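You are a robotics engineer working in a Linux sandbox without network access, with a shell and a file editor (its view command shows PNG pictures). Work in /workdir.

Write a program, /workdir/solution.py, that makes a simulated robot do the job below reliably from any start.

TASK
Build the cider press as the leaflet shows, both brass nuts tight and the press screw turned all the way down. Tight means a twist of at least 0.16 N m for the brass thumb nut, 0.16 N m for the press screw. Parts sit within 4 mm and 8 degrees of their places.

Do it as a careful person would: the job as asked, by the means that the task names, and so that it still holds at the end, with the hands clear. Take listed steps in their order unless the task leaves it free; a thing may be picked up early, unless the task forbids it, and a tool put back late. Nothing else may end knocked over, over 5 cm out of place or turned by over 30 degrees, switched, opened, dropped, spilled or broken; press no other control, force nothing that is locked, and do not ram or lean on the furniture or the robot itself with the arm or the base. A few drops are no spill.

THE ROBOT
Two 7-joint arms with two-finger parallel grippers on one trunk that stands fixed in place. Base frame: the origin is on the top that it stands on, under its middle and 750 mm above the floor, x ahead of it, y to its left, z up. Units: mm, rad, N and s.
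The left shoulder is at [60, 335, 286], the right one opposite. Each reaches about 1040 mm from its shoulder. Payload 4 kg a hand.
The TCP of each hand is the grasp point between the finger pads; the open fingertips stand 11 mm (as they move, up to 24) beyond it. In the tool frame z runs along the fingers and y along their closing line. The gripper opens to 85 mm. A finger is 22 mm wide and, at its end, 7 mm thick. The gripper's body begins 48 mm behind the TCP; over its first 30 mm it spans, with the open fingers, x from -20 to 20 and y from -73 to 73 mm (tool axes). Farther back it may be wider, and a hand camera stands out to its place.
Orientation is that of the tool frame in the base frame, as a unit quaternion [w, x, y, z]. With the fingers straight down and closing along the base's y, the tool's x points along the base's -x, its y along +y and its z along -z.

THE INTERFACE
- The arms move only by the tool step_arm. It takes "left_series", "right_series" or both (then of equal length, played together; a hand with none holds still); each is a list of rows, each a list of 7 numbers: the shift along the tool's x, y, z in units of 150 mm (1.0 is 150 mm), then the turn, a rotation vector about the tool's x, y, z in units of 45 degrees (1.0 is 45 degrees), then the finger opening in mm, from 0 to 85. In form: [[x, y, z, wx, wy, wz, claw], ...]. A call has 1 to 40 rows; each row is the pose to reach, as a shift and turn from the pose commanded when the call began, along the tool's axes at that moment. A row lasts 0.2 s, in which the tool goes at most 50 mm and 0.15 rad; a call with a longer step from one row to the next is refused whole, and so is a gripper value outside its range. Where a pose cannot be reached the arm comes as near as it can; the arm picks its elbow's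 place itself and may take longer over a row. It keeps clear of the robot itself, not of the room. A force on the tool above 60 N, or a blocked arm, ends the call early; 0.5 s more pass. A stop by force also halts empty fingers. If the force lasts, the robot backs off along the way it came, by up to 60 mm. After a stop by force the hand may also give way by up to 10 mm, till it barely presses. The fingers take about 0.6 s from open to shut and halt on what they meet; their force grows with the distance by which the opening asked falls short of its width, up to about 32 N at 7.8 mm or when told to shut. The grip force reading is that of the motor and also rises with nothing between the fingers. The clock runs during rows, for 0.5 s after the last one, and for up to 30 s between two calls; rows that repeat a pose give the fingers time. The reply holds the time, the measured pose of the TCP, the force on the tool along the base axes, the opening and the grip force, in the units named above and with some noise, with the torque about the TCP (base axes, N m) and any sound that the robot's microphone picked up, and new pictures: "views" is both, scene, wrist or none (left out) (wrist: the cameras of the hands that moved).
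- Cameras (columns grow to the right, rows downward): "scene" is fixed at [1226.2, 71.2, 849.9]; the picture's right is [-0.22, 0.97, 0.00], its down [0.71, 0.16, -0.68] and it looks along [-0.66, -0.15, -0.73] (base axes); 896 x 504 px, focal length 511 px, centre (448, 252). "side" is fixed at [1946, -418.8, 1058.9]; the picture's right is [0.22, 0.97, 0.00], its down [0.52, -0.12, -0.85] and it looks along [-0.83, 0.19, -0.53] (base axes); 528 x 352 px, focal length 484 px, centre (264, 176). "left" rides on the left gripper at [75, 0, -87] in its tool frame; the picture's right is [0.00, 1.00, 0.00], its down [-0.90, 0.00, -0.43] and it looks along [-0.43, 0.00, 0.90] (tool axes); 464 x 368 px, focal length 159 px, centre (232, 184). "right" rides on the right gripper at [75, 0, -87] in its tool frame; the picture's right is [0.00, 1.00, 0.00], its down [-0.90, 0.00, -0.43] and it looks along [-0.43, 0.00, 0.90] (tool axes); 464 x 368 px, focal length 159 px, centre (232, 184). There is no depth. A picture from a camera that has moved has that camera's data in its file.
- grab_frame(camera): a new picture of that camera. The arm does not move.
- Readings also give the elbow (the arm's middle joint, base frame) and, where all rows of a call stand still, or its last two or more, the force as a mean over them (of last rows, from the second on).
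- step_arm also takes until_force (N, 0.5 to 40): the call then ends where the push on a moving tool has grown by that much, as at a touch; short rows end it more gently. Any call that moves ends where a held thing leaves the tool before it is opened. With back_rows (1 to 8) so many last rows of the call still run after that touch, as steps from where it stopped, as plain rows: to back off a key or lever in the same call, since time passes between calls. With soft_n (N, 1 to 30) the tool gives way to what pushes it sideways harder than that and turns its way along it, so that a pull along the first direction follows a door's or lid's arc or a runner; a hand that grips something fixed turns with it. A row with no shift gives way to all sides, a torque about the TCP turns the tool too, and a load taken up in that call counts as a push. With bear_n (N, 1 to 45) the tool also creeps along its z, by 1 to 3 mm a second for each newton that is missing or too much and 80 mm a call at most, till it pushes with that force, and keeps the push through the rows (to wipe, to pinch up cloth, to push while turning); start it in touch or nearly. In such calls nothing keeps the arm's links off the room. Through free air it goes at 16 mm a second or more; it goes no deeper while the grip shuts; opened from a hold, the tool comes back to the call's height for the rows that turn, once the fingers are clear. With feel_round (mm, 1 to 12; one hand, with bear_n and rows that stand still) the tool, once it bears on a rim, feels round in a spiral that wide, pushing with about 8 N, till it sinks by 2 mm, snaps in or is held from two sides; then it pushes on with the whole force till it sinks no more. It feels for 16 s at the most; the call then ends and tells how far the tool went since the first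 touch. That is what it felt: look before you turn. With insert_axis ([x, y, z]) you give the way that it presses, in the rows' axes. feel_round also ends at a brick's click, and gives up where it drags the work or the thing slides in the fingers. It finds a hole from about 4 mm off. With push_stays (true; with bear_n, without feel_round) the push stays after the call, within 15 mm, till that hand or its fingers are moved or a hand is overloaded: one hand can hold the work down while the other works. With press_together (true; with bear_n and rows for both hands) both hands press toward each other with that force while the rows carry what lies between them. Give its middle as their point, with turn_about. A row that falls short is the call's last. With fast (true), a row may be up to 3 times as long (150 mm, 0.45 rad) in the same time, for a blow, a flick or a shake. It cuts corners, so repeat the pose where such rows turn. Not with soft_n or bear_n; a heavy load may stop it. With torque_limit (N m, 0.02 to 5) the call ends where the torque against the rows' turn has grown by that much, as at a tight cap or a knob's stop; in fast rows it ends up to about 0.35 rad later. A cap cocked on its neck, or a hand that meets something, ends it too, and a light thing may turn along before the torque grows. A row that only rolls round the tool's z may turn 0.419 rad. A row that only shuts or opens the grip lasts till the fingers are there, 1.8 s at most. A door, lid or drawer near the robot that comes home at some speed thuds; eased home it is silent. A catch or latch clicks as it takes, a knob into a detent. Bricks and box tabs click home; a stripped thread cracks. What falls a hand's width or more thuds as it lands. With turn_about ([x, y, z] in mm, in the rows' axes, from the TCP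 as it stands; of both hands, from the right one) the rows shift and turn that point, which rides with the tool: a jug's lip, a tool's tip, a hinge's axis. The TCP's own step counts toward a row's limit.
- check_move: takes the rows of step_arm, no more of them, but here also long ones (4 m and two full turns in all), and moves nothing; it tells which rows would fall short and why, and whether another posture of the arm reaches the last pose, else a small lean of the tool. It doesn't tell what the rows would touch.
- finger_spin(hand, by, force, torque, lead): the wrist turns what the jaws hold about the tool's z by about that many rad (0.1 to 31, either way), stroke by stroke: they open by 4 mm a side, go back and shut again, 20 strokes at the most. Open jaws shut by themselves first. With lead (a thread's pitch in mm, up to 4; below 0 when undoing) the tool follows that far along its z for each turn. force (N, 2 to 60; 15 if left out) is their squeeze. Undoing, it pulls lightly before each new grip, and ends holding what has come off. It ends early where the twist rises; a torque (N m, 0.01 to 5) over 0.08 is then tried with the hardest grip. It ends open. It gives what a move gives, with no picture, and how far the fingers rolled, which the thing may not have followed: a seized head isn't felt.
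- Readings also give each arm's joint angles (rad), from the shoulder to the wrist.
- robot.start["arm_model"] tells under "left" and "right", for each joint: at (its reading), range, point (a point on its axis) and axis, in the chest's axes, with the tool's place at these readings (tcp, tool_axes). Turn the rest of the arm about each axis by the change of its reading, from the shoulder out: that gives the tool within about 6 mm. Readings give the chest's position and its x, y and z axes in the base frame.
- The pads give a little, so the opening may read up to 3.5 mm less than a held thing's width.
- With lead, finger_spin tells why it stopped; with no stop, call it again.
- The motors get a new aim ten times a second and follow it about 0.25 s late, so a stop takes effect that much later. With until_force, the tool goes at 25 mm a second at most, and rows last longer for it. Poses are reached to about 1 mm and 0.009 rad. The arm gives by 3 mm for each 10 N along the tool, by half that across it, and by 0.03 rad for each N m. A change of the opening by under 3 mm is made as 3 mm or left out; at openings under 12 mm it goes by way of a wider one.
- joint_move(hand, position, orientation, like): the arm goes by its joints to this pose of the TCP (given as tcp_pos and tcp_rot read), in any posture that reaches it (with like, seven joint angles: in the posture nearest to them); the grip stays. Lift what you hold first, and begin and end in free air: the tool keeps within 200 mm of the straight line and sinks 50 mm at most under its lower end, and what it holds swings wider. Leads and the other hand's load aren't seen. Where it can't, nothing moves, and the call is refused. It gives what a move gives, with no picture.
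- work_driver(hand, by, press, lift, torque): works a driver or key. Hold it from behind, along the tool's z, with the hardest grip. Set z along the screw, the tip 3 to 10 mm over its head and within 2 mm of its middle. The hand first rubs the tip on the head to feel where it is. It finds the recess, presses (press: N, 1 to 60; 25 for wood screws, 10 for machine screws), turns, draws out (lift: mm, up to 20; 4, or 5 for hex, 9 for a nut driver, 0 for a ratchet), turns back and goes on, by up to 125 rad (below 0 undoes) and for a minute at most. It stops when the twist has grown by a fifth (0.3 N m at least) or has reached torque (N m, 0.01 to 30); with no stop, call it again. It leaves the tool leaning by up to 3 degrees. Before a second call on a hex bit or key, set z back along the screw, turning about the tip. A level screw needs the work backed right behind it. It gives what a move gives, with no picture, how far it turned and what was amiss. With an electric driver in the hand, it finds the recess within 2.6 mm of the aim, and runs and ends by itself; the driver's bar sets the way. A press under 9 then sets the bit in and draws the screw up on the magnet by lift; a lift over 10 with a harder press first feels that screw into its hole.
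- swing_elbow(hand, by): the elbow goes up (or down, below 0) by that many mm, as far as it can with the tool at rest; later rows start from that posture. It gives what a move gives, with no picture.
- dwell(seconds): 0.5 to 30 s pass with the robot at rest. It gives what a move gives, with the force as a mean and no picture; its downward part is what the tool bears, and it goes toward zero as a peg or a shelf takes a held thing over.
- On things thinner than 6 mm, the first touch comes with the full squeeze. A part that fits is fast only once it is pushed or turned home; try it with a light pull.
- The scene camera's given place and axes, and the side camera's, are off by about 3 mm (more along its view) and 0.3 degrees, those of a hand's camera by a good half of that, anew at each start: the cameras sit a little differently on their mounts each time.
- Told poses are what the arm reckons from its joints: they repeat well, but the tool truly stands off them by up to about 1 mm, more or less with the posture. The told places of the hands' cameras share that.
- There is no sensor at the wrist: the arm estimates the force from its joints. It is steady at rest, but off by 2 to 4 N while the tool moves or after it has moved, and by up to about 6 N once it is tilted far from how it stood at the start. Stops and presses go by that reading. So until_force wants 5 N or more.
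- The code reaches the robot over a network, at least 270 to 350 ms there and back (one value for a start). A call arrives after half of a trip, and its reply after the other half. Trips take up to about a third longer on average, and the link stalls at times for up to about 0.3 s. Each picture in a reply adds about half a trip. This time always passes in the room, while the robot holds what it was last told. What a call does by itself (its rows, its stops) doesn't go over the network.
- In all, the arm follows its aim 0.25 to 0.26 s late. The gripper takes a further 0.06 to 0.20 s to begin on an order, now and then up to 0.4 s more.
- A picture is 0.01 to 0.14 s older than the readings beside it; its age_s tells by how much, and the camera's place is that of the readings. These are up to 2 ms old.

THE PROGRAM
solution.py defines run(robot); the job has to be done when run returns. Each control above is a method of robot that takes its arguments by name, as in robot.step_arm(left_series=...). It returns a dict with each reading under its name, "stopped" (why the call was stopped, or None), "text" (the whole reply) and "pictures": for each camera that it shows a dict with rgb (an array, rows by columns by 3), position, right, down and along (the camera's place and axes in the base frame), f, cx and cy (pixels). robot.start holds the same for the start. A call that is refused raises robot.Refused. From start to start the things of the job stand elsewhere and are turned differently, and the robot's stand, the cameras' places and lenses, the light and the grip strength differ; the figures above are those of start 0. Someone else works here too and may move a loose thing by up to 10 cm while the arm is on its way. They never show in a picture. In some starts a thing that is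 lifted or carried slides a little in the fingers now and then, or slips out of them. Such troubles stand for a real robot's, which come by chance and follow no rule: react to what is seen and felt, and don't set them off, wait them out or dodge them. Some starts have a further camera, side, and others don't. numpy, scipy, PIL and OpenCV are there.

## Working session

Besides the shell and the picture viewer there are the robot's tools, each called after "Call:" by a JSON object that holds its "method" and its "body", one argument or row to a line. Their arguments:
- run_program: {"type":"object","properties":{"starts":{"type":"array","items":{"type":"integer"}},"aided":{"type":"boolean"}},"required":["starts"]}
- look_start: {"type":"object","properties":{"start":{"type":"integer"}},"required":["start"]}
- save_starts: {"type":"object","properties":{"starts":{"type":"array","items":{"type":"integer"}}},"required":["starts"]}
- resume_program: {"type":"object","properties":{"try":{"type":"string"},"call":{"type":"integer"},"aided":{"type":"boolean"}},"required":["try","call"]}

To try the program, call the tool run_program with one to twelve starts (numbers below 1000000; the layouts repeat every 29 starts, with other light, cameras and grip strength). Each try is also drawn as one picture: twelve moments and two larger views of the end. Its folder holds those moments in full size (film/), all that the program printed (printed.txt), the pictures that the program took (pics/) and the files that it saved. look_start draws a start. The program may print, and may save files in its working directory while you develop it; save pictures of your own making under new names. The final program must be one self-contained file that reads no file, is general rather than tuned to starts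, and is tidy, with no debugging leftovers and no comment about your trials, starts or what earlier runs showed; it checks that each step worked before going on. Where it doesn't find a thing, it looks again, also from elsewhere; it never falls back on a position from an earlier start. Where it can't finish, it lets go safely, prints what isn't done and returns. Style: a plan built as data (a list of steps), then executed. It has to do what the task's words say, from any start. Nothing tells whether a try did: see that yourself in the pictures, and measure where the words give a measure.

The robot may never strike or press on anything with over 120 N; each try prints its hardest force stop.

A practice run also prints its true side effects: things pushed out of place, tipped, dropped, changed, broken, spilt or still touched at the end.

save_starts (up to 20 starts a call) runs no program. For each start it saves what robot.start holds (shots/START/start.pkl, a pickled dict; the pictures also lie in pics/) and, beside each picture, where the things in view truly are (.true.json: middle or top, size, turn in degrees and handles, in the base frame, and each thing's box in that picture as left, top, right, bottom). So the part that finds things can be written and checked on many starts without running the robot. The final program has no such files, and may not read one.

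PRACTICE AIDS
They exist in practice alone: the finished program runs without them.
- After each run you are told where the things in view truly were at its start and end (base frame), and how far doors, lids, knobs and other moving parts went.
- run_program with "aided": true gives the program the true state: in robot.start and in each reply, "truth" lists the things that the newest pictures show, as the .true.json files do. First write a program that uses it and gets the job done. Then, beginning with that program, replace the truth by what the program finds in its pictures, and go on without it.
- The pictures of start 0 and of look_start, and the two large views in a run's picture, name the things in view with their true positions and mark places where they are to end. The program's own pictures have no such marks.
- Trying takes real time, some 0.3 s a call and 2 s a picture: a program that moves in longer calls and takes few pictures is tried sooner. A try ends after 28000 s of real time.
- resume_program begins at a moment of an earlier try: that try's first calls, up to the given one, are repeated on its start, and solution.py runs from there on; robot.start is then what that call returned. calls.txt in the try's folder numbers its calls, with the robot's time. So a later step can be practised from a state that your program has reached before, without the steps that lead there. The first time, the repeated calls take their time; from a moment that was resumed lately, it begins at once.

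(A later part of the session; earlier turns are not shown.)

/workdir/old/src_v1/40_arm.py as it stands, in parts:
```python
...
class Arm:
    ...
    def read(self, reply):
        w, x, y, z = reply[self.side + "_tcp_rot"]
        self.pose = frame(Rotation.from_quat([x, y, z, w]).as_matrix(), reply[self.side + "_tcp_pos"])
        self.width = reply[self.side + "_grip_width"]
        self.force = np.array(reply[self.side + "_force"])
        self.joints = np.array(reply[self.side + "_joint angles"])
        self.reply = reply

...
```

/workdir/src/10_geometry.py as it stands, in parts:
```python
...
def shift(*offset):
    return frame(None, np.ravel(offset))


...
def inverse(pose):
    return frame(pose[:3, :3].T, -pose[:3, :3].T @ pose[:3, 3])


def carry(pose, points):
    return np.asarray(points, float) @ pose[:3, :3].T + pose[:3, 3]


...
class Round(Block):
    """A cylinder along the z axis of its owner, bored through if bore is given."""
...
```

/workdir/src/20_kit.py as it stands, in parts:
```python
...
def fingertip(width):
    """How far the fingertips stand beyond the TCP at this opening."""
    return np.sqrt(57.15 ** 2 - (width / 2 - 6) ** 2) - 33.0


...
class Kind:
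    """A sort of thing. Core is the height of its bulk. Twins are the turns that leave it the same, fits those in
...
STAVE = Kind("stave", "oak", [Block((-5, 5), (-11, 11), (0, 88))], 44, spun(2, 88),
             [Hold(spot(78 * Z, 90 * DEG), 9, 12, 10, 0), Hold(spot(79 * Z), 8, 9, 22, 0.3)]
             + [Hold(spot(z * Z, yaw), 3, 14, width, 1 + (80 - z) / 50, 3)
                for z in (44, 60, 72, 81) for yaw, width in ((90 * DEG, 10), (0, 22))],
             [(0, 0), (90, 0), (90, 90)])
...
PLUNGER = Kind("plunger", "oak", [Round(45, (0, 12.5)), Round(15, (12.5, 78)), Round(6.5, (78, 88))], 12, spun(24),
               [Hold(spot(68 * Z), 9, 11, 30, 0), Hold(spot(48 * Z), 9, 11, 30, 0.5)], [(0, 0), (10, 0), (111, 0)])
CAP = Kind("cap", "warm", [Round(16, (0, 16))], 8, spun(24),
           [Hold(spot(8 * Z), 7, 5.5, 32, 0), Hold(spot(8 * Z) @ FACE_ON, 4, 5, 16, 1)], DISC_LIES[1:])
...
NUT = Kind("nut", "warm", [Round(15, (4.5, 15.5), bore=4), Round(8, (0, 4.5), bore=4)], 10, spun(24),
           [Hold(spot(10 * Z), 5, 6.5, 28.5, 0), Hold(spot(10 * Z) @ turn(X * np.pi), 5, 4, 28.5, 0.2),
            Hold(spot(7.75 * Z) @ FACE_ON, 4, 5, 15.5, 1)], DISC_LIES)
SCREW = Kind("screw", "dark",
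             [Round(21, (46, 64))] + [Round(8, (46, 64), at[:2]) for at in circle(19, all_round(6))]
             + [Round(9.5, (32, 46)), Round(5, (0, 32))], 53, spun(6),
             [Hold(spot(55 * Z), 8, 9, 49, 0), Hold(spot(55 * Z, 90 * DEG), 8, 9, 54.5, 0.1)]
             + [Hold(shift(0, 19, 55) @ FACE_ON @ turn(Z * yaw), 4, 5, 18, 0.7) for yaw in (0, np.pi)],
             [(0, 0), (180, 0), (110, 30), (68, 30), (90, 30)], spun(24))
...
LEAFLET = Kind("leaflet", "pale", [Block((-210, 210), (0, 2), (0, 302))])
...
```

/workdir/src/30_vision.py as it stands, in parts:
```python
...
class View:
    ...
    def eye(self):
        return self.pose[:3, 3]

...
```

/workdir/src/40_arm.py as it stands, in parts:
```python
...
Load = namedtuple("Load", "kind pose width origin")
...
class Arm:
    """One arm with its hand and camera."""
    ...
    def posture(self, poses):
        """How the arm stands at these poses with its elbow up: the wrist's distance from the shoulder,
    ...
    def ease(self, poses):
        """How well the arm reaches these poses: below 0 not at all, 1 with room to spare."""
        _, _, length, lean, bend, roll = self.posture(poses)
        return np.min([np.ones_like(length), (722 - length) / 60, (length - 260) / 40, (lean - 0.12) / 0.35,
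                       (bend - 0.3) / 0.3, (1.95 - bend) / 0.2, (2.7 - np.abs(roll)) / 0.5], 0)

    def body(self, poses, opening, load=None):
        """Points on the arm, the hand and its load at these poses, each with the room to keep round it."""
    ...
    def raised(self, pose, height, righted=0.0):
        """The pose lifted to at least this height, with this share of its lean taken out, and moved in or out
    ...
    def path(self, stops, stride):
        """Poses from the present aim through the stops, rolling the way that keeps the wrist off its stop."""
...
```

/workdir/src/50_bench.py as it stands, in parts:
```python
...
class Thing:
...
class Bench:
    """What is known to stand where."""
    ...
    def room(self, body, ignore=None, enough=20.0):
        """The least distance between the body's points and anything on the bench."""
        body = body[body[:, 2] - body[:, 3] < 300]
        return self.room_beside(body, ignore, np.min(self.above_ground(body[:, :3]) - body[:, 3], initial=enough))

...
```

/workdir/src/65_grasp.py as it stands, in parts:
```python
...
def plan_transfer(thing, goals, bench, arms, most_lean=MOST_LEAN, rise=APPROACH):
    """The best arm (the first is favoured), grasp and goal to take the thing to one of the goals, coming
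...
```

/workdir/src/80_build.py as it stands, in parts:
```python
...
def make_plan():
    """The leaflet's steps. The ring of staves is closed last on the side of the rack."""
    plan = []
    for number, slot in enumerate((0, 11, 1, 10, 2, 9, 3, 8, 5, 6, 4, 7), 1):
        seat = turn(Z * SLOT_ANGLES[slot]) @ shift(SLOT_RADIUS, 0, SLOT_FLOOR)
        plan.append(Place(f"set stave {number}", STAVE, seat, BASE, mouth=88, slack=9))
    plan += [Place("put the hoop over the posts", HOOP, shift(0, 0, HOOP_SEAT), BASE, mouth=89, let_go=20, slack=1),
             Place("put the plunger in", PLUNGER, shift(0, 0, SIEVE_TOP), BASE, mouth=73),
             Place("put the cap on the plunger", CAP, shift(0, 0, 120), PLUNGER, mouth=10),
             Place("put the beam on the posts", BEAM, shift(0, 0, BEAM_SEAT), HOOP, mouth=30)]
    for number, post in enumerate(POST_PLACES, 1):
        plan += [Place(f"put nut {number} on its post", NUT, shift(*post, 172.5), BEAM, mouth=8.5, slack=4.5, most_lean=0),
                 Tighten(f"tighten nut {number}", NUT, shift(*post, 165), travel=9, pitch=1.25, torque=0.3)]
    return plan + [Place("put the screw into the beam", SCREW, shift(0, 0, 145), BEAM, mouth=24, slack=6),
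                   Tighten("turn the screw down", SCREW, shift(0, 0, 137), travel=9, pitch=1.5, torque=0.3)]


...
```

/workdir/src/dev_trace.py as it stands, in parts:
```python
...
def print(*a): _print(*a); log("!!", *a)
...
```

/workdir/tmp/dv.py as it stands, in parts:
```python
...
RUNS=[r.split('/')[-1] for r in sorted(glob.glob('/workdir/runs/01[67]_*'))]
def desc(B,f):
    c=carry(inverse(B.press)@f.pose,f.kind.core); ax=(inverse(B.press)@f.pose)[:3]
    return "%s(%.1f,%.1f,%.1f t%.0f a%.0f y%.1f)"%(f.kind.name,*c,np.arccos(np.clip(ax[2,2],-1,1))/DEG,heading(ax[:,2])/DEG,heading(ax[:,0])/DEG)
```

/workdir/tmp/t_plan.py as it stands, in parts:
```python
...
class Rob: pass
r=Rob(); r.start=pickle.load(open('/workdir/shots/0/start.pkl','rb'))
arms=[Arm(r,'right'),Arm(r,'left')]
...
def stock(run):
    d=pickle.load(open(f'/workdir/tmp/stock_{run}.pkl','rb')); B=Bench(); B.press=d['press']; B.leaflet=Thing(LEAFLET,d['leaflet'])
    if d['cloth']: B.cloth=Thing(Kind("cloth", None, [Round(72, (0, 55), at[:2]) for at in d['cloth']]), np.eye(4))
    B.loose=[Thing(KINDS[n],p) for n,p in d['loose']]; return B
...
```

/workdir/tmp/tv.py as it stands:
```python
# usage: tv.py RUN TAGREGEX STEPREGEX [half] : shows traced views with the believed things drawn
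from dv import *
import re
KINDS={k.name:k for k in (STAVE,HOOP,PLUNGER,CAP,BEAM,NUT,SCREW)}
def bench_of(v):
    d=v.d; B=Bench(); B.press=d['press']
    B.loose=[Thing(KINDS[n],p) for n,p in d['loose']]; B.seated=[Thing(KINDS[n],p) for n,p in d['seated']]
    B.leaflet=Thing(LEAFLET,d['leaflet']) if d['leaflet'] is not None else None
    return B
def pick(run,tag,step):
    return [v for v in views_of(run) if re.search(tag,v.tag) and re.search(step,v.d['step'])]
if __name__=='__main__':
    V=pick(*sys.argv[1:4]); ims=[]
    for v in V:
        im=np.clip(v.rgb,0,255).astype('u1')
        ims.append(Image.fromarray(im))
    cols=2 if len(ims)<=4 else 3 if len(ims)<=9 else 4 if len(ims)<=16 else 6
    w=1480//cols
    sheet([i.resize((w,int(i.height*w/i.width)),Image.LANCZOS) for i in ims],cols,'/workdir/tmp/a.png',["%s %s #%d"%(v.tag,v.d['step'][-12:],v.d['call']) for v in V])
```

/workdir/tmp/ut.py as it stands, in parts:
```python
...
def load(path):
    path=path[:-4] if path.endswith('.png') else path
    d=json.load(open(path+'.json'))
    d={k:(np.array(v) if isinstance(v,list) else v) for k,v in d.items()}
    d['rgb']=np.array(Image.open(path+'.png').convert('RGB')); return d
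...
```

```bash
cd /workdir; cat > tmp/scene.py <<'E'
from tv import *
class Rob: pass
r=Rob(); r.start=pickle.load(open('/workdir/shots/0/start.pkl','rb'))
plan=make_plan()
def stock(run):
    d=pickle.load(open(f'/workdir/tmp/stock_{run}.pkl','rb')); B=Bench(); B.press=d['press']; B.leaflet=Thing(LEAFLET,d['leaflet'])
    if d['cloth']: B.cloth=Thing(Kind("cloth", None, [Round(72, (0, 55), at[:2]) for at in d['cloth']]), np.eye(4))
    B.loose=[Thing(KINDS[n],p) for n,p in d['loose']]; return B
def upto(B,title):
    for step in plan:
        if title in step.title: return step
        if not isinstance(step,Place): continue
        th=[x for x in B.loose if x.kind is step.kind][0]
        B.loose.remove(th); th.pose=B.press@step.seat; B.seated.append(th)
def put(A,pose):
    A.aim=A.pose=pose; A.joints[6]=A.posture(pose).roll*A.roll_sense
E
cat > tmp/t_p.py <<'E'
from scene import *
arms=[Arm(r,'left'),Arm(r,'right')]
B=stock('017_start29'); step=upto(B,'put the screw')
th=[t for t in B.loose if t.kind is SCREW][0]; print(desc(B,th))
goals=B.press@step.seat@SCREW.fits
tr=plan_transfer(th,goals,B,arms,step.most_lean,34)
A=tr.arm; print(A.side, carry(tr.grasp,(0,0,fingertip(tr.width))), desc(B,Thing(SCREW,tr.goal)))
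put(A,shift(0,0,45)@th.pose@tr.grasp); B.loose.remove(th); A.load=Load(SCREW,inverse(tr.grasp),54,th.pose)
goal=shift(0,0,34)@tr.goal@tr.grasp
for h,rt in ((260,0),(260,.5),(260,1),(300,1)):
    P=np.array(A.path([A.raised(A.aim,h,rt),A.raised(goal,h,rt),goal],35))
    p=A.posture(P); print(h,rt, B.room(A.body(P,54,A.load)))
    print(np.c_[P[:,:3,3],P[:,:3,2],p.length,p.lean,p.bend,p.roll,A.ease(P)][::3])
E
cd tmp; python t_p.py
```

```text
Traceback (most recent call last):
  File "/workdir/tmp/t_p.py", line 3, in <module>
    B=stock('017_start29'); step=upto(B,'put the screw')
                                 ~~~~^^^^^^^^^^^^^^^^^^^
  File "/workdir/tmp/scene.py", line 13, in upto
    th=[x for x in B.loose if x.kind is step.kind][0]
       ~~~~~~~~~~~~~~~~~~~~~~~~~~~~~~~~~~~~~~~~~~~^^^
IndexError: list index out of range
```

```bash
cd /workdir/tmp; python - <<'E'
from scene import *
for run in RUNS:
    B=stock(run); print(run, [desc(B,t) for t in B.loose if t.kind is not STAVE], sum(t.kind is STAVE for t in B.loose))
E
cat t_stock.py; head -12 ../runs/023_start58/log.txt | cut -c1-400; grep STOCK ../runs/02[123]*/log.txt | cut -c1-420
```

```text
016_start10 ['hoop(265.2,52.7,17.0 t0 a-160 y0.2)', 'beam(265.0,-61.4,18.0 t0 a-111 y-180.0)', 'plunger(-165.9,65.0,21.0 t0 a-40 y20.0)', 'screw(-59.7,-148.8,33.4 t92 a118 y-149.5)', 'nut(428.0,-131.2,10.0 t0 a-40 y-149.9)', 'cap(292.6,-134.6,17.0 t0 a55 y-150.1)', 'nut(117.7,-163.6,15.3 t58 a-95 y-90.1)'] 12
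017_start29 ['hoop(266.4,52.8,17.0 t0 a140 y-179.9)', 'beam(266.0,-60.9,18.0 t0 a-129 y0.2)', 'plunger(-165.2,64.8,21.0 t0 a-28 y0.0)', 'screw(-181.9,-22.0,34.1 t91 a83 y173.8)', 'cap(282.6,-153.2,17.0 t0 a46 y-120.0)', 'nut(412.7,-51.3,12.0 t28 a-7 y-0.1)', 'cap(357.4,-158.0,13.5 t34 a-93 y-89.9)'] 12
017_start33 ['hoop(265.6,53.0,17.0 t0 a-116 y0.2)', 'beam(265.9,-60.9,18.0 t0 a-53 y0.1)', 'plunger(-165.4,65.2,21.0 t0 a-62 y160.0)', 'screw(-64.3,181.7,25.6 t68 a157 y-147.9)', 'nut(66.7,-165.1,11.5 t14 a-87 y-90.0)', 'cap(148.8,-122.3,17.0 t0 a-22 y89.8)', 'nut(312.9,-116.9,19.0 t0 a4 y30.0)'] 12
017_start35 ['hoop(290.6,50.1,17.0 t0 a135 y10.4)', 'beam(265.1,-62.0,18.0 t0 a-150 y-0.3)', 'screw(-147.4,-33.3,32.9 t91 a-1 y90.4)', 'nut(367.2,-131.7,19.0 t0 a-65 y-89.9)', 'cap(137.8,-145.5,17.0 t0 a-65 y29.8)', 'nut(264.4,-166.0,11.4 t16 a-91 y-90.0)'] 12
017_start38 ['hoop(264.9,52.0,17.0 t0 a177 y-180.0)', 'beam(429.5,-98.3,9.0 t0 a124 y90.0)', 'plunger(-165.8,65.0,21.0 t0 a-86 y0.0)', 'screw(-172.4,-98.7,33.9 t89 a83 y171.8)', 'nut(312.0,-111.1,19.0 t0 a-34 y-89.9)', 'cap(44.0,-147.9,17.0 t0 a-46 y150.1)', 'nut(105.5,-164.3,14.1 t52 a-87 y-89.7)'] 12
017_start41 ['hoop(286.4,66.9,17.0 t0 a-37 y-179.1)', 'beam(263.8,-58.9,18.0 t0 a2 y-179.8)', 'plunger(-165.6,65.3,21.0 t0 a57 y20.0)', 'screw(-154.2,-32.6,32.8 t91 a15 y106.1)', 'nut(328.8,-116.7,19.0 t0 a-12 y-179.9)', 'cap(46.0,-144.4,17.0 t0 a-153 y-150.0)', 'nut(274.1,-140.0,19.0 t0 a-107 y-180.0)'] 12
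017_start42 ['hoop(265.8,52.8,17.0 t0 a175 y-0.0)', 'beam(265.1,-61.3,18.0 t0 a28 y0.0)', 'plunger(-165.1,65.4,21.0 t0 a-72 y10.0)', 'screw(42.8,124.5,34.4 t89 a-7 y82.2)', 'cap(209.4,-112.4,17.0 t0 a161 y-59.8)', 'nut(111.8,-153.2,19.0 t0 a80 y-0.0)', 'nut(398.3,-58.6,19.0 t0 a-27 y150.0)'] 12
017_start46 ['hoop(281.7,85.6,17.0 t0 a-107 y-2.9)', 'beam(264.2,-62.2,18.0 t0 a-137 y179.8)', 'plunger(-165.4,65.4,21.0 t0 a-69 y20.0)', 'screw(-200.5,-98.3,33.4 t89 a142 y-129.6)', 'cap(195.9,-160.2,14.5 t32 a-91 y-90.0)', 'nut(426.4,-120.2,10.0 t0 a-84 y-149.9)', 'nut(114.9,-151.9,19.0 t0 a-56 y-90.0)'] 12
017_start48 ['hoop(319.4,58.3,17.0 t0 a-144 y166.7)', 'beam(265.2,-60.9,18.0 t0 a-13 y0.1)', 'plunger(-165.6,65.4,21.0 t0 a-72 y0.0)', 'screw(-99.4,-141.5,33.6 t92 a75 y169.1)', 'cap(63.2,-162.8,14.0 t28 a-90 y-90.0)', 'nut(422.6,-133.1,10.0 t0 a-41 y-150.0)', 'nut(141.9,-11.7,19.0 t0 a59 y-30.0)'] 12
017_start52 ['hoop(264.0,52.7,17.0 t0 a-8 y0.2)', 'beam(334.4,-74.3,18.0 t0 a-6 y-1.0)', 'screw(-164.6,-70.2,62.0 t0 a-37 y60.2)', 'cap(175.3,-119.5,17.0 t0 a-49 y-59.9)', 'nut(225.6,-140.6,19.0 t0 a-21 y59.9)', 'nut(396.6,-16.2,19.0 t0 a19 y60.0)'] 12
017_start55 ['hoop(347.2,80.6,17.0 t0 a-150 y177.6)', 'beam(329.1,-24.2,18.0 t0 a-158 y2.1)', 'plunger(-165.4,65.3,21.0 t0 a-39 y0.0)', 'screw(-183.6,-41.3,34.7 t90 a-75 y15.4)', 'nut(229.2,-166.0,12.6 t13 a-79 y-60.1)', 'nut(355.1,-135.3,19.0 t0 a-88 y-120.0)', 'cap(166.0,-8.2,17.0 t0 a-152 y-0.0)'] 12
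from dv import *
plan=make_plan()
for run in RUNS[int(sys.argv[1]):int(sys.argv[2])]:
    B,vs,room,T=survey(run); t=time.time()
    B.leaflet=find_leaflet(vs+room,B); B.cloth=find_cloth(vs+room,B)
    take_stock([s.kind for s in plan if isinstance(s,Place)],vs,room,B)
    pickle.dump(dict(press=B.press,leaflet=B.leaflet.pose,cloth=[s.foot for s in B.cloth.kind.solids] if B.cloth else None,loose=[(t.kind.name,t.pose) for t in B.loose]),open(f'stock_{run}.pkl','wb'))
    print(run,[desc(B,t) for t in B.loose if t.kind is not STAVE])
FIT left [484.49  10.57   0.     0.     0.   785.64] [0.18 0.92 2.84 5.1  1.56 1.41]
FIT right [482.76  11.26   0.     0.     0.   788.16] [-0.25 -0.34  0.1  -1.48  3.31  1.03]
    off [ 0.07 -1.55  2.14] [ 1.04 -3.87 -2.76] [ 0.82  0.69 -0.73  1.38  0.47  1.25  1.03]
  locate leads 17 hoop(266.3,49.5,17.0 t0 a84 y-0.2) 0.61 5.0s
  locate leads 17 beam(265.7,-64.0,18.0 t0 a-14 y-0.3) 0.52 8.3s
  locate leads 17 plunger(-165.0,64.8,21.0 t0 a47 y160.5) 0.44 13.0s
  locate leads 17 screw(-181.5,-22.7,34.5 t90 a82 y172.5) 0.45 11.3s
  locate leads 17 nut(413.4,-55.5,14.2 t34 a-7 y-28.5) 0.60 5.0s
  locate leads 17 cap(415.7,-56.2,11.8 t15 a157 y-118.6) 0.31 4.4s
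  locate leads 17 nut(359.1,-166.6,13.4 t38 a-99 y152.1) 0.33 4.4s
  locate leads 17 cap(358.2,-162.2,14.5 t28 a-98 y-89.3) 0.29 4.1s
  locate leads 17 nut(280.0,-154.2,19.0 t0 a165 y-120.5) 0.33 4.8s
../runs/021_start0/log.txt:STOCK 197s 12 hoop(265.2,51.4,17.0 t0 a36 y-180.0) beam(265.0,-62.2,18.0 t0 a-14 y0.0) plunger(-165.3,64.8,21.0 t0 a-56 y-50.1) screw(-182.2,-22.2,33.5 t89 a82 y170.4) cap(281.1,-154.0,17.0 t0 a-147 y120.0) nut(412.9,-53.4,13.7 t34 a-6 y0.1) nut(358.2,-165.4,14.2 t48 a-92 y-89.9) leaflet True cloth True
../runs/021_start1/log.txt:STOCK 165s 12 hoop(264.3,51.8,17.0 t0 a-22 y-179.9) beam(264.8,-61.8,18.0 t0 a-1 y0.1) plunger(-166.0,65.4,21.0 t0 a-120 y20.0) screw(-174.6,-168.7,25.7 t90 a-96 y-5.4) cap(174.9,-120.0,17.0 t0 a129 y-29.9) nut(361.7,-128.3,19.0 t0 a-4 y-119.9) nut(297.2,-140.4,19.0 t0 a-17 y179.8) leaflet True cloth True
../runs/021_start1/log.txt:STOCK 36s 0 beam(264.8,-61.8,18.0 t0 a-1 y0.1) screw(-174.6,-168.7,25.7 t90 a-96 y-5.4) cap(174.9,-120.0,17.0 t0 a129 y-29.9) nut(361.7,-128.3,19.0 t0 a-4 y-119.9) nut(297.2,-140.4,19.0 t0 a-17 y179.8) plunger(-166.5,66.0,21.0 t0 a-16 y20.0) leaflet True cloth True
../runs/021_start1/log.txt:STOCK 50s 0 beam(264.8,-61.8,18.0 t0 a-1 y0.1) screw(-174.6,-168.7,25.7 t90 a-96 y-5.4) cap(174.9,-120.0,17.0 t0 a129 y-29.9) nut(361.7,-128.3,19.0 t0 a-4 y-119.9) nut(297.2,-140.4,19.0 t0 a-17 y179.8) plunger(-165.9,66.0,21.0 t0 a-92 y9.9) leaflet True cloth True
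../runs/021_start1/log.txt:STOCK 48s 0 screw(-174.6,-168.7,25.7 t90 a-96 y-5.4) cap(297.5,-141.6,14.8 t16 a157 y120.1) leaflet True cloth True
../runs/021_start2/log.txt:STOCK 197s 12 hoop(265.0,53.7,17.0 t0 a-55 y-179.8) beam(265.4,-60.4,18.0 t0 a-49 y0.4) plunger(-165.5,65.2,21.0 t0 a-79 y10.0) screw(-149.8,-144.5,32.3 t90 a107 y-162.6) cap(104.1,-163.4,11.7 t21 a-95 y-89.9) nut(375.3,-116.4,19.0 t0 a18 y89.9) nut(216.8,-126.6,19.0 t0 a17 y-0.0) leaflet True cloth True
../runs/021_start4/log.txt:STOCK 127s 12 hoop(265.6,50.5,17.0 t0 a157 y179.8) beam(265.0,-63.0,18.0 t0 a-14 y-0.3) plunger(-165.2,65.0,21.0 t0 a-90 y0.0) screw(-63.7,181.5,24.6 t68 a157 y-147.1) cap(148.9,-123.5,17.0 t0 a-106 y90.0) nut(66.4,-166.6,11.2 t13 a-89 y-90.0) nut(311.9,-119.4,19.0 t0 a1 y-60.0) leaflet True cloth True
../runs/021_start4/log.txt:STOCK 104s 9 hoop(265.6,50.5,17.0 t0 a157 y179.8) beam(265.0,-63.0,18.0 t0 a-14 y-0.3) plunger(-165.2,65.0,21.0 t0 a-90 y0.0) screw(-63.7,181.5,24.6 t68 a157 y-147.1) cap(148.9,-123.5,17.0 t0 a-106 y90.0) nut(66.4,-166.6,11.2 t13 a-89 y-90.0) nut(311.9,-119.4,19.0 t0 a1 y-60.0) leaflet True cloth True
../runs/021_start4/log.txt:STOCK 124s 1 hoop(265.6,50.5,17.0 t0 a157 y179.8) beam(265.0,-63.0,18.0 t0 a-14 y-0.3) plunger(-165.2,65.0,21.0 t0 a-90 y0.0) screw(-63.7,181.5,24.6 t68 a157 y-147.1) cap(148.9,-123.5,17.0 t0 a-106 y90.0) nut(66.4,-166.6,11.2 t13 a-89 y-90.0) nut(311.9,-119.4,19.0 t0 a1 y-60.0) stave(-15.4,81.9,19.0 t90 a-0 y89.5) leaflet True cloth True
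../runs/021_start4/log.txt:STOCK 105s 1 hoop(265.6,50.5,17.0 t0 a157 y179.8) beam(265.0,-63.0,18.0 t0 a-14 y-0.3) plunger(-165.2,65.0,21.0 t0 a-90 y0.0) screw(-63.7,181.5,24.6 t68 a157 y-147.1) cap(148.9,-123.5,17.0 t0 a-106 y90.0) nut(66.4,-166.6,11.2 t13 a-89 y-90.0) nut(311.9,-119.4,19.0 t0 a1 y-60.0) stave(9.4,80.5,20.1 t91 a-0 y89.6) leaflet True cloth True
../runs/021_start4/log.txt:STOCK 125s 1 hoop(265.6,50.5,17.0 t0 a157 y179.8) beam(265.0,-63.0,18.0 t0 a-14 y-0.3) plunger(-165.2,65.0,21.0 t0 a-90 y0.0) screw(-63.7,181.5,24.6 t68 a157 y-147.1) cap(148.9,-123.5,17.0 t0 a-106 y90.0) nut(66.4,-166.6,11.2 t13 a-89 y-90.0) nut(311.9,-119.4,19.0 t0 a1 y-60.0) stave(13.5,81.5,20.1 t91 a179 y-90.7) leaflet True cloth True
../runs/021_start7/log.txt:STOCK 125s 12 hoop(264.9,51.7,17.0 t0 a-179 y-179.8) beam(265.1,-61.8,18.0 t0 a-8 y0.0) plunger(-165.8,64.9,21.0 t0 a-22 y-70.0) screw(-165.3,-70.1,62.0 t0 a-101 y0.1) nut(429.7,-86.1,10.0 t0 a-68 y-149.9) cap(204.1,-160.3,15.4 t30 a-93 y-90.0) nut(290.9,-143.0,19.0 t0 a-110 y0.0) leaflet True cloth True
../runs/021_start7/log.txt:STOCK 101s 0 screw(-165.3,-70.1,62.0 t0 a-101 y0.1) leaflet True cloth True
../runs/021_start7/log.txt:STOCK 67s 0 screw(-165.3,-70.1,62.0 t0 a-101 y0.1) nut(44.6,82.2,23.6 t91 a90 y-90.1) leaflet True cloth True
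../runs/021_start7/log.txt:STOCK 95s 0 screw(-165.3,-70.1,62.0 t0 a-101 y0.1) leaflet True cloth True
../runs/022_start0/log.txt:STOCK 195s 12 hoop(265.5,51.5,17.0 t0 a-152 y179.9) beam(264.9,-61.8,18.0 t0 a8 y-0.0) plunger(-165.0,64.9,21.0 t0 a-75 y-60.0) screw(-181.6,-22.2,33.4 t89 a82 y170.8) cap(281.0,-153.7,17.0 t0 a-34 y150.1) nut(412.7,-52.9,13.9 t34 a-7 y0.1) nut(358.7,-165.8,13.7 t48 a-92 y-89.9) leaflet True cloth True
../runs/022_start2/log.txt:STOCK 198s 12 hoop(265.0,53.5,17.0 t0 a-30 y0.2) beam(265.6,-60.7,18.0 t0 a-38 y0.3) plunger(-165.6,65.2,21.0 t0 a-83 y-60.0) screw(-149.8,-144.5,32.5 t90 a106 y-163.3) cap(104.3,-163.4,11.7 t21 a-96 y-89.9) nut(375.4,-116.4,19.0 t0 a-31 y-150.0) nut(217.0,-126.8,19.0 t0 a-41 y-89.8) leaflet True cloth True
../runs/022_start3/log.txt:STOCK 127s 12 hoop(265.3,51.8,17.0 t0 a118 y-179.9) beam(265.1,-61.7,18.0 t0 a173 y-179.9) plunger(-165.4,64.9,21.0 t0 a-54 y-60.0) screw(-183.3,-115.4,33.7 t90 a-77 y12.4) nut(416.3,-18.1,10.0 t0 a21 y-0.0) cap(212.9,-151.6,17.0 t0 a-40 y150.1) nut(260.1,-119.8,19.0 t0 a16 y30.0) leaflet True cloth True
../runs/022_start5/log.txt:STOCK 164s 12 hoop(265.3,53.0,17.0 t0 a-74 y-180.0) beam(265.3,-60.8,18.0 t0 a-10 y0.0) plunger(-165.1,65.4,21.0 t0 a-73 y10.0) screw(-204.8,-123.5,33.4 t91 a94 y-174.9) cap(180.0,-164.1,12.4 t23 a-90 y-90.0) nut(326.4,-133.8,19.0 t0 a-15 y-119.9) nut(36.1,-163.7,14.3 t55 a-87 y-89.8) leaflet True cloth True
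../runs/022_start8/log.txt:STOCK 125s 12 hoop(266.1,52.3,17.0 t0 a-74 y179.8) beam(265.4,-61.6,18.0 t0 a27 y-0.1) plunger(-164.6,65.9,21.0 t0 a-66 y0.0) screw(-66.3,-169.7,25.3 t79 a-45 y26.6) nut(381.9,-127.1,19.0 t0 a11 y-60.0) nut(254.0,-165.9,11.5 t14 a-97 y-119.9) cap(155.0,-135.6,17.0 t0 a-18 y89.7) leaflet True cloth True
../runs/023_start58/log.txt:STOCK 212s 12 nut(358.8,-167.6,14.9 t50 a-93 y-29.9) cap(281.6,-156.3,17.0 t0 a-19 y0.0) nut(413.4,-55.5,14.2 t34 a-7 y-28.5) screw(-181.5,-22.7,34.5 t90 a82 y172.5) plunger(-165.0,64.8,21.0 t0 a47 y160.5) beam(265.7,-64.0,18.0 t0 a-14 y-0.3) hoop(266.3,49.5,17.0 t0 a84 y-0.2) leaflet True cloth True
../runs/023_start62/log.txt:STOCK 142s 12 nut(311.9,-117.8,19.0 t0 a67 y-5.6) cap(148.5,-122.4,17.0 t0 a-83 y95.0) nut(66.4,-165.1,12.8 t14 a-94 y32.3) screw(-65.1,182.4,25.3 t68 a157 y-145.0) plunger(-165.8,65.3,21.0 t0 a-80 y-99.3) beam(264.8,-61.7,18.0 t0 a-9 y0.0) hoop(264.7,52.2,17.0 t0 a-69 y0.1) leaflet True cloth True
../runs/023_start62/log.txt:STOCK 82s 0 nut(312.3,-118.6,19.0 t0 a57 y102.7) nut(66.4,-165.1,12.8 t14 a-94 y32.3) screw(-65.1,182.4,25.3 t68 a157 y-145.0) leaflet True cloth True
../runs/023_start64/log.txt:STOCK 190s 12 cap(137.3,-147.4,17.0 t0 a148 y-22.1) nut(263.2,-167.1,13.6 t12 a-89 y-25.7) nut(366.8,-133.3,19.0 t0 a-56 y-116.8) screw(-147.8,-33.8,33.6 t91 a-1 y90.9) plunger(-94.9,-166.9,20.6 t9 a-91 y-0.0) beam(264.4,-63.4,18.0 t0 a168 y-0.2) hoop(289.8,49.3,17.0 t0 a84 y10.3) leaflet True cloth True
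../runs/023_start64/log.txt:STOCK 101s 0 nut(218.8,47.3,14.5 t180 a-165 y-180.0) nut(366.8,-133.3,19.0 t0 a-56 y-116.8) screw(-147.8,-33.8,33.6 t91 a-1 y90.9) leaflet True cloth True
../runs/023_start64/log.txt:STOCK 68s 0 nut(217.7,48.0,14.5 t180 a-77 y180.0) nut(366.8,-133.3,19.0 t0 a-56 y-116.8) screw(-147.8,-33.8,33.6 t91 a-1 y90.9) leaflet True cloth True
../runs/023_start65/log.txt:STOCK 147s 12 nut(289.9,-142.9,19.0 t0 a126 y59.4) cap(203.2,-160.7,15.4 t29 a-91 y-119.5) nut(429.0,-86.4,10.0 t0 a1 y31.8) screw(-165.4,-69.5,62.0 t0 a-104 y-0.6) plunger(-165.8,65.5,21.0 t0 a-38 y-99.9) beam(264.3,-61.7,18.0 t0 a-18 y-0.1) hoop(264.9,52.3,17.0 t0 a-140 y-0.1) leaflet True cloth True
../runs/023_start65/log.txt:STOCK 67s 0 beam(306.2,22.5,18.0 t0 a-178 y-176.9) nut(289.9,-142.9,19.0 t0 a126 y59.4) nut(429.0,-86.4,10.0 t0 a1 y31.8) screw(-165.4,-69.5,62.0 t0 a-104 y-0.6) leaflet True cloth True
../runs/023_start67/log.txt:STOCK 212s 12 nut(106.5,-163.4,15.0 t52 a-88 y-90.0) nut(312.8,-109.9,19.0 t0 a-5 y0.0) cap(44.3,-147.3,17.0 t0 a-118 y-34.5) screw(-171.8,-97.9,34.8 t88 a82 y169.6) plunger(-165.3,65.3,21.0 t0 a-65 y20.0) beam(429.9,-96.9,9.0 t0 a101 y90.1) hoop(265.3,53.0,17.0 t0 a89 y0.1) leaflet True cloth True
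../runs/023_start68/log.txt:STOCK 190s 12 nut(118.3,-163.8,15.7 t59 a-98 y-149.3) cap(293.6,-133.4,17.0 t0 a-134 y33.9) nut(428.4,-129.6,10.0 t0 a-107 y153.7) screw(-58.8,-147.2,33.7 t90 a117 y-151.8) plunger(-165.2,66.0,21.0 t0 a-60 y-99.9) beam(265.5,-60.4,18.0 t0 a7 y0.2) hoop(265.2,53.4,17.0 t0 a-111 y0.1) leaflet True cloth True
```

```bash
cd /workdir/tmp; python - <<'E'
s=open('scene.py').read()
s=s.replace("for n,p in d['loose']]; return B","""for n,p in d['loose']]
    caps=[t for t in B.loose if t.kind is CAP]
    if len(caps)>1: caps[1].kind=NUT
    if not any(t.kind is PLUNGER for t in B.loose): B.loose.append(Thing(PLUNGER,B.press@shift(-165,65,9)))
    return B""")
open('scene.py','w').write(s)
E
python t_p.py
```

```text
screw(-181.9,-22.0,34.1 t91 a83 y173.8)
left [ 3.9  -2.25 48.64] screw(0.0,0.0,198.0 t0 a0 y-135.0)
260 0 7.886221382198567
[[ 363.95 -125.96  123.35    0.42   -0.54   -0.72  345.37    0.57    0.4     0.14    0.33]
 [ 363.95 -125.96  225.84    0.42   -0.54   -0.72  377.48    0.32    0.1     1.14   -0.68]
 [ 377.79 -109.84  260.      0.34   -0.57   -0.74  398.02    0.24    0.17   -2.81   -0.45]
 [ 398.55  -85.65  260.      0.21   -0.61   -0.76  415.75    0.27    0.43   -2.71   -0.03]
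 [ 419.32  -61.46  260.      0.08   -0.64   -0.77  444.62    0.33    0.69   -2.98   -0.55]
 [ 440.08  -37.27  260.     -0.06   -0.65   -0.76  481.76    0.42    0.94    2.98   -0.55]
 [ 460.84  -13.09  260.     -0.19   -0.65   -0.74  524.4     0.53    1.17    2.61    0.17]
 [ 481.61   11.1   260.     -0.33   -0.64   -0.7   570.22    0.66    1.4     2.23    0.94]]
260 0.5 7.8108871419523105
[[ 363.95 -125.96  123.35    0.39   -0.5    -0.77  365.63    0.55    0.24    0.25   -0.2 ]
 [ 363.95 -125.96  225.84    0.27   -0.35   -0.9   470.07    0.38    0.53    2.98   -0.55]
 [ 380.56 -106.61  260.      0.17   -0.3    -0.94  512.41    0.37    0.8     2.92   -0.44]
 [ 405.47  -77.59  260.      0.09   -0.32   -0.94  521.42    0.39    0.89    2.74   -0.08]
 [ 430.39  -48.56  260.      0.     -0.33   -0.94  536.75    0.43    1.01    2.51    0.39]
 [ 455.31  -19.54  260.     -0.09   -0.34   -0.94  557.67    0.48    1.14    2.23    0.94]
 [ 480.22    9.49  260.     -0.17   -0.34   -0.92  583.32    0.56    1.29    1.92    1.  ]
 [ 488.53   19.16  247.55   -0.32   -0.55   -0.78  583.21    0.67    1.4     2.03    1.  ]]
260 1 7.654418215351825
[[ 363.95 -125.96  117.66    0.37   -0.47   -0.81  378.52    0.55    0.16    0.39   -0.48]
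 [ 363.95 -125.96  203.06    0.15   -0.2    -0.97  522.29    0.5     0.81    3.04   -0.68]
 [ 372.25 -116.29  260.      0.     -0.     -1.    618.25    0.61    1.38    2.96   -0.53]
 [ 397.17  -87.26  260.      0.     -0.     -1.    610.76    0.59    1.36    2.64    0.12]
 [ 422.08  -58.24  260.      0.     -0.     -1.    605.6     0.57    1.35    2.32    0.76]
 [ 447.    -29.21  260.      0.     -0.     -1.    602.83    0.57    1.34    2.      1.  ]
 [ 471.92   -0.19  260.      0.     -0.     -1.    602.48    0.57    1.34    1.68    1.  ]
 [ 488.53   19.16  256.89   -0.07   -0.12   -0.99  598.21    0.56    1.32    1.58    1.  ]
 [ 488.53   19.16  247.55   -0.26   -0.45   -0.85  585.02    0.63    1.35    1.93    1.  ]]
300 1 7.731172166095279
[[ 363.95 -125.96  119.3     0.37   -0.48   -0.79  373.79    0.55    0.19    0.32   -0.38]
 [ 363.95 -125.96  209.65    0.2    -0.25   -0.95  502.95    0.45    0.71    3.02   -0.65]
 [ 363.95 -125.96  300.     -0.      0.     -1.    640.53    0.6     1.5     3.07   -0.75]
 [ 388.86  -96.94  300.      0.     -0.     -1.    632.54    0.58    1.48    2.75   -0.1 ]
 [ 413.78  -67.91  300.      0.     -0.     -1.    626.78    0.56    1.47    2.43    0.55]
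 [ 438.7   -38.89  300.      0.     -0.     -1.    623.32    0.55    1.46    2.1     1.  ]
 [ 463.61   -9.86  300.      0.     -0.     -1.    622.2     0.55    1.46    1.78    1.  ]
 [ 488.53   19.16  300.      0.     -0.     -1.    623.43    0.55    1.46    1.46    1.  ]
 [ 488.53   19.16  270.66   -0.2    -0.34   -0.92  597.5     0.58    1.37    1.79    1.  ]
 [ 488.53   19.16  241.32   -0.37   -0.63   -0.68  580.22    0.72    1.44    2.13    1.  ]]
```

```bash
cd /workdir; cat src/30_vision.py
```

```text
# ---------------------------------------------------------------- seeing

def ramp(values, low, high):
    return np.clip((values - low) / (high - low), 0, 1)


def in_sight(points, eye, screens):
    """Which of the points none of these things hides from the eye."""
    free = np.ones(len(points), bool)
    for screen in screens:
        into = inverse(screen.pose)
        local, local_eye = carry(into, points), carry(into, eye)
        behind = free & screen.kind.bounds.hides(local, local_eye, 0.5)
        if behind.any():
            free[behind] = ~hidden_by(screen.kind.solids, local[behind], local_eye, 0.5)
    return free


class View:
    """A picture with its camera. Press is the pose of the press, as far as it is known,
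    and hand the pose and opening of the gripper that the camera rides on."""

    def __init__(self, picture, press=None, hand=None, mount=np.eye(4)):
        axes = np.array([picture[name] for name in ("right", "down", "along")]).T
        self.told = frame(Rotation.from_matrix(axes).as_matrix(), picture["position"])
        self.pose = self.told @ mount
        self.focal, self.middle = picture["f"], np.array([picture["cx"], picture["cy"]]) - 0.5
        self.rgb = np.asarray(picture["rgb"], np.uint8)
        self.press, self.hand = press, hand
        self.layers = {}

    @property
    def eye(self):
        return self.pose[:3, 3]

    def project(self, points, pose=None):
        local = carry(inverse(self.pose if pose is None else pose), points)
        return self.middle + self.focal * local[..., :2] / np.maximum(local[..., 2:], 1)

    def mm_per_pixel(self, point):
        return max((point - self.eye) @ self.pose[:3, 2], 20) / self.focal

    def coarser(self, point, mm_per_pixel):
        """The same view with pixels at least this large at the point."""
        shrink = min(1.0, self.mm_per_pixel(point) / mm_per_pixel)
        small = copy.copy(self)
        small.rgb = cv2.resize(self.rgb, None, fx=shrink, fy=shrink, interpolation=cv2.INTER_AREA)
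        small.focal, small.middle, small.layers = self.focal * shrink, (self.middle + 0.5) * shrink - 0.5, {}
        return small

    def sees(self, points, screens=()):
        """Which points are in the picture, and hidden neither by the hand nor by one of these things."""
        pixels = self.project(points)
        seen = np.all((pixels > 2) & (pixels < np.array(self.rgb.shape[1::-1]) - 3), -1)
        if self.hand:
            into = inverse(self.hand[0])
            seen[seen] = ~hidden_by(finger_solids(self.hand[1]), carry(into, points[seen]), carry(into, self.eye), 1.0)
        seen[seen] = in_sight(points[seen], self.eye, screens)
        return seen

    def layer(self, name):
        if name not in self.layers:
            self.layers[name] = np.asarray(LAYERS[name](self), np.float32)
        return self.layers[name]

    def sample(self, name, pixels):
        flat = np.asarray(pixels, np.float32).reshape(-1, 2)
        image = self.layer(name)
        grid = np.resize(flat, (len(flat) // 1024 + 1, 1024, 2))
        values = cv2.remap(image, grid, None, cv2.INTER_LINEAR)
        return values.reshape((-1,) + image.shape[2:])[:len(flat)].reshape(pixels.shape[:-1] + image.shape[2:])


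def smooth_layer(view):
    return cv2.GaussianBlur(view.rgb.astype(np.float32), (0, 0), 0.6)


def red_layer(view):
    r, g, b = cv2.split(view.layer("smooth"))
    return ramp((r - g - 1.5 * np.maximum(g - b, 0)) / (r + 30), 0.05, 0.25)


def dark_layer(view):
    r, g, b = cv2.split(view.layer("smooth"))
    return ramp(np.maximum(r, g), 115, 50) * ramp((r - b) / (r + 40), 0.35, 0.2)


def warm_layer(view):
    r, g, b = cv2.split(view.layer("smooth"))
    return ramp((r - b) / (r + 15), 0.3, 0.65) * (1 - view.layer("red"))


def oak_layer(view):
    """Oak is redder for its brightness than the pine board in the same picture."""
    board = carry(view.press, BARE_BOARD)
    pine = view.sample("smooth", view.project(board[view.sees(board)]))
    if len(pine) < 20:
        return view.layer("warm")
    pine = np.median(pine[pine[:, 1] >= np.median(pine[:, 1])], 0)
    r, g, b = cv2.split(view.layer("smooth") / (pine + 1))
    return ramp(3.5 * r - 4.4 * g + b, 0.18, 0.3) * ramp(b / (r + 0.05), 1.2, 1.0) * (1 - view.layer("red"))


def pale_layer(view):
    return np.log(np.maximum(view.layer("smooth")[..., 2], 50) / 50)


def grain_layer(view):
    """The direction of edges as a doubled angle, of unit length where they are clear."""
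    across, down = (cv2.Scharr(view.layer("smooth"), -1, *order, scale=1 / 32) for order in ((1, 0), (0, 1)))
    xx, yy, xy = (across ** 2).sum(-1), (down ** 2).sum(-1), (across * down).sum(-1)
    floor = 5 + 0.03 * view.layer("smooth").max(-1)
    return np.dstack([xx - yy, 2 * xy]) / (xx + yy + floor ** 2)[..., None]


LAYERS = {"smooth": smooth_layer, "red": red_layer, "dark": dark_layer, "warm": warm_layer, "oak": oak_layer,
          "pale": pale_layer, "grain": grain_layer}


def find_sieve_holes(view, press, reach):
    """Which of the sieve's holes are seen, and at which pixels; they may be off by reach (mm)."""
    scale = view.mm_per_pixel(carry(press, SIEVE_TOP * Z))
    size = max(0.9, 1.2 / scale)
    spots = ndimage.gaussian_laplace(np.log(view.rgb.mean(-1) + 20), size) * size ** 2
    view.layers["spots"] = np.clip(spots, -0.05, 0.05).astype(np.float32)
    ticks = np.arange(-reach, reach + 0.1, 0.75)
    offsets = np.stack(np.meshgrid(ticks, ticks, [0.0]), -1).reshape(-1, 1, 3)
    trials = np.concatenate([carry(press, carry(turn(Z * yaw), SIEVE_HOLES) + offsets)
                             for yaw in np.arange(-reach, reach + 0.1, 1.5) * 0.7 * DEG])
    holes = trials[view.sample("spots", view.project(trials)).sum(1).argmax()]
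    seen, found = [], []
    for index in np.flatnonzero(view.sees(holes)):
        column, row = np.round(view.project(holes[index])).astype(int)
        down, across = np.unravel_index(spots[row - 1:row + 2, column - 1:column + 2].argmax(), (3, 3))
        around = spots[row + down - 2:row + down + 1, column + across - 2:column + across + 1]
        if around.shape == (3, 3) and around[1, 1] >= max(around.max(), 0.012):
            seen.append(index)
            found.append([column + across - 1 + peak_offset(*around[1]), row + down - 1 + peak_offset(*around[:, 1])])
    return np.array(seen, int), np.reshape(found, (-1, 2))


def peak_offset(before, at, after):
    return np.clip((after - before) / 2 / np.maximum(2 * at - before - after, 1e-9), -1, 1)


def fit_sieve(views, press, mount, reach, mount_play=1e-3):
    """The press's pose and the camera's error on its mount, from the sieve's holes; None if too few fit."""
    sightings = [(view, *find_sieve_holes(view, press, reach)) for view in views]
    sightings = [sighting for sighting in sightings if len(sighting[1]) >= 10]
    if len(sightings) < 0.7 * len(views):
        return None

    def poses(values):
        return press @ shift(*values[:2], 0) @ turn(Z * values[2]), mount @ twist(values[3:])

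    def misses(values):
        new_press, new_mount = poses(values)
        return np.concatenate([(view.project(carry(new_press, SIEVE_HOLES[seen]), view.told @ new_mount) - found).ravel()
                               for view, seen, found in sightings]
                              + [values[3:] / mount_play / np.repeat([4.0, 0.008], 3)])

    fit = optimize.least_squares(misses, np.zeros(9), loss="soft_l1", f_scale=0.25, x_scale="jac")
    return poses(fit.x) if np.percentile(np.abs(fit.fun), 75) < 0.45 else None


Outline = namedtuple("Outline", "points normals inward")


def contour(kind, eye, step):
    """The edges of a part that the eye sees, all in the part's frame: points, directions, and the side
    on which the part lies (1 to the right as the eye sees it, -1 to the left, 0 on both)."""
    edges = [map(np.concatenate, zip(*solid.edges(eye, step))) for solid in kind.solids]
    points, ways = map(np.concatenate, zip(*edges))
    sight = unit(eye - points)
    keep = np.sum([solid.distance(points) < 0.05 for solid in kind.solids], 0) == 1
    keep &= np.abs((sight * ways).sum(1)) < 0.97
    keep[keep] = ~hidden_by(kind.solids, points[keep], eye, -0.2)
    points, ways, right = points[keep], ways[keep], unit(np.cross(ways, sight)[keep])
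    beside = np.r_[points + 1.2 * right, points - 1.2 * right]
    covered = hidden_by(kind.solids, eye + 3 * (beside - eye), eye, 0).reshape(2, -1).astype(int)
    return points, ways, covered[0] - covered[1]


def edge_pixels(view, poses, points, ways):
    """Where the points of edges show in the picture, and the normals to the right of the edges there."""
    pixels, ahead = (view.project(carry_each(poses, along)) for along in (points, points + 0.1 * ways))
    return pixels, unit(ahead - pixels)[..., ::-1] * (-1, 1)


def outline(kind, pose, view, screens=()):
    """The edges that the view should show."""
    step = max(2.0, 2.2 * view.mm_per_pixel(carry(pose, kind.bounds.middle)))
    points, ways, inward = contour(kind, carry(inverse(pose), view.eye), step)
    seen = view.sees(carry(pose, points), screens)
    return Outline(points[seen], edge_pixels(view, pose, points[seen], ways[seen])[1], inward[seen])


def edge_clarity(view, pixels, normals, inward, colour):
    """How clearly edges with these normals show at these pixels."""
    doubled = np.stack([normals[..., 0] ** 2 - normals[..., 1] ** 2, 2 * normals[..., 0] * normals[..., 1]], -1)
    along = np.maximum((view.sample("grain", pixels) * doubled).sum(-1), 0)
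    inside, outside = (view.sample(colour, pixels + side * inward[..., None] * normals) for side in (1.5, -1.5))
    return along * np.where(inward, ramp(inside - outside, -0.6, 0.3), 0.5)


@functools.cache
def sketches(kind):
    """Directions all round a part, and its contour from each: equally many points of one end, of the other end
    and of its sides."""
    heights = spaced(-1, 1, 0.01)
    sights = circle(1, 2.39996 * np.arange(len(heights))) * np.sqrt(1 - heights ** 2)[:, None] + np.outer(heights, Z)
    axis, contours = kind.bounds.half.argmax(), []
    for sight in sights:
        points, ways, inward = contour(kind, kind.core + 220 * sight, 2.0)
        end = np.sign(points - kind.core)[:, axis] * (np.abs(ways[:, axis]) < 0.7)
        groups = [np.flatnonzero((end == which) | (which not in end)) for which in (-1, 1, 0)]
        chosen = np.concatenate([group[spaced(0, len(group), len(group) / 30).astype(int)] for group in groups])
        contours.append((points[chosen], ways[chosen], inward[chosen]))
    return sights, *map(np.array, zip(*contours))


def likeness(kind, poses, views, stride=1):
    """For each of the poses, how clearly the views show both ends and the sides of the part, in its colour."""
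    sights, points, ways, inward = sketches(kind)
    shares = np.full((len(poses), 3), 0.03)
    for view, first in itertools.product(views, range(0, len(poses), 2000)):
        some = poses[first:first + 2000]
        toward = np.einsum("ni,nij->nj", view.eye - carry_each(some, kind.core[None])[:, 0], some[:, :3, :3])
        sketch = (toward @ sights.T).argmax(1), slice(stride // 2, None, stride)
        pixels, normals = edge_pixels(view, some, points[sketch], ways[sketch])
        colour = view.sample(kind.colour, pixels + 1.5 * inward[sketch][..., None] * normals)
        clarity = edge_clarity(view, pixels, normals, inward[sketch], kind.colour) * (0.2 + 0.8 * colour)
        shares[first:first + 2000] += clarity.reshape(len(some), 3, -1).mean(-1) / len(views)
    return np.cbrt(shares.prod(1))


def match_edges(view, pixels, edges, colour, reach):
    """How far along each normal the best edge lies, and how clear it is."""
    steps = np.arange(-reach - 0.5, reach + 0.6, 0.5)
    track = pixels[:, None] + steps[:, None] * edges.normals[:, None]
    ahead, behind = (view.sample("smooth", track + side * edges.normals[:, None]) for side in (0.7, -0.7))
    strength = np.linalg.norm(ahead - behind, axis=-1)
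    clear = edge_clarity(view, track, edges.normals[:, None], edges.inward[:, None], colour)
    peak = (strength[:, 1:-1] >= strength[:, :-2]) & (strength[:, 1:-1] >= strength[:, 2:])
    merit = peak * (clear * np.sqrt(strength) * np.exp(-0.8 * (steps / reach) ** 2))[:, 1:-1]
    rows, best = np.arange(len(pixels)), merit.argmax(1) + 1
    offsets = steps[best] + 0.5 * peak_offset(*(strength[rows, best + k] for k in (-1, 0, 1)))
    return offsets, clear[rows, best] * (merit.max(1) > 0)


Fit = namedtuple("Fit", "kind pose support")
REACHES = (4, 3, 2, 1.5, 1.5)


def best_of(fits):
    return max(fits, key=lambda fit: fit.support)


def refine(kind, pose, views, play, screens=(), pivot=None, reaches=REACHES):
    """Moves the part's model until its edges lie on those of the pictures. Play is how far it may be off
    along and about the axes of the pivot. Support is the share of its edges that are then borne out."""
    pivot = spot(carry(pose, kind.core), heading(pose[:3, 0])) if pivot is None else pivot
    hung, moved, support = inverse(pivot) @ pose, np.zeros(6), 0.0
    firmness = np.diag(np.r_[1 / np.square(play), 1 / 0.3 ** 2])
    for reach in reaches:
        slopes, offsets, clears = [], [], []
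        for view in views:
            edges = outline(kind, pose, view, screens)
            if len(edges.points) < 6:
                continue
            points = carry(pose, edges.points)
            pixels = view.project(points)
            offset, clear = match_edges(view, pixels, edges, kind.colour, reach)
            pull = np.stack([((view.project(points + 0.01 * axis) - pixels) * edges.normals).sum(1) / 0.01
                             for axis in pivot[:3, :3].T], 1)
            slopes.append(np.c_[pull, np.cross(carry(inverse(pivot), points) - moved[:3], pull), edges.inward])
            offsets.append(offset)
            clears.append(clear)
        if not slopes:
            return Fit(kind, pose, 0.0)
        slopes, offsets, clears = map(np.concatenate, (slopes, offsets, clears))
        step = np.zeros(7)
        for tolerance in np.geomspace(reach, 0.25 * reach, 5):
            weights = clears / (1 + ((offsets - slopes @ step) / tolerance) ** 2) ** 2
            step = np.linalg.solve(slopes.T * weights @ slopes + firmness,
                                   slopes.T * weights @ offsets - firmness @ np.r_[moved, 0])
        moved = moved + step[:6]
        pose = pivot @ twist(moved) @ hung
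        support = ramp(clears, 0.05, 0.4) @ np.exp(-((offsets - slopes @ step) / 0.7) ** 2) / (len(clears) + 15)
    return Fit(kind, pose, support)
```

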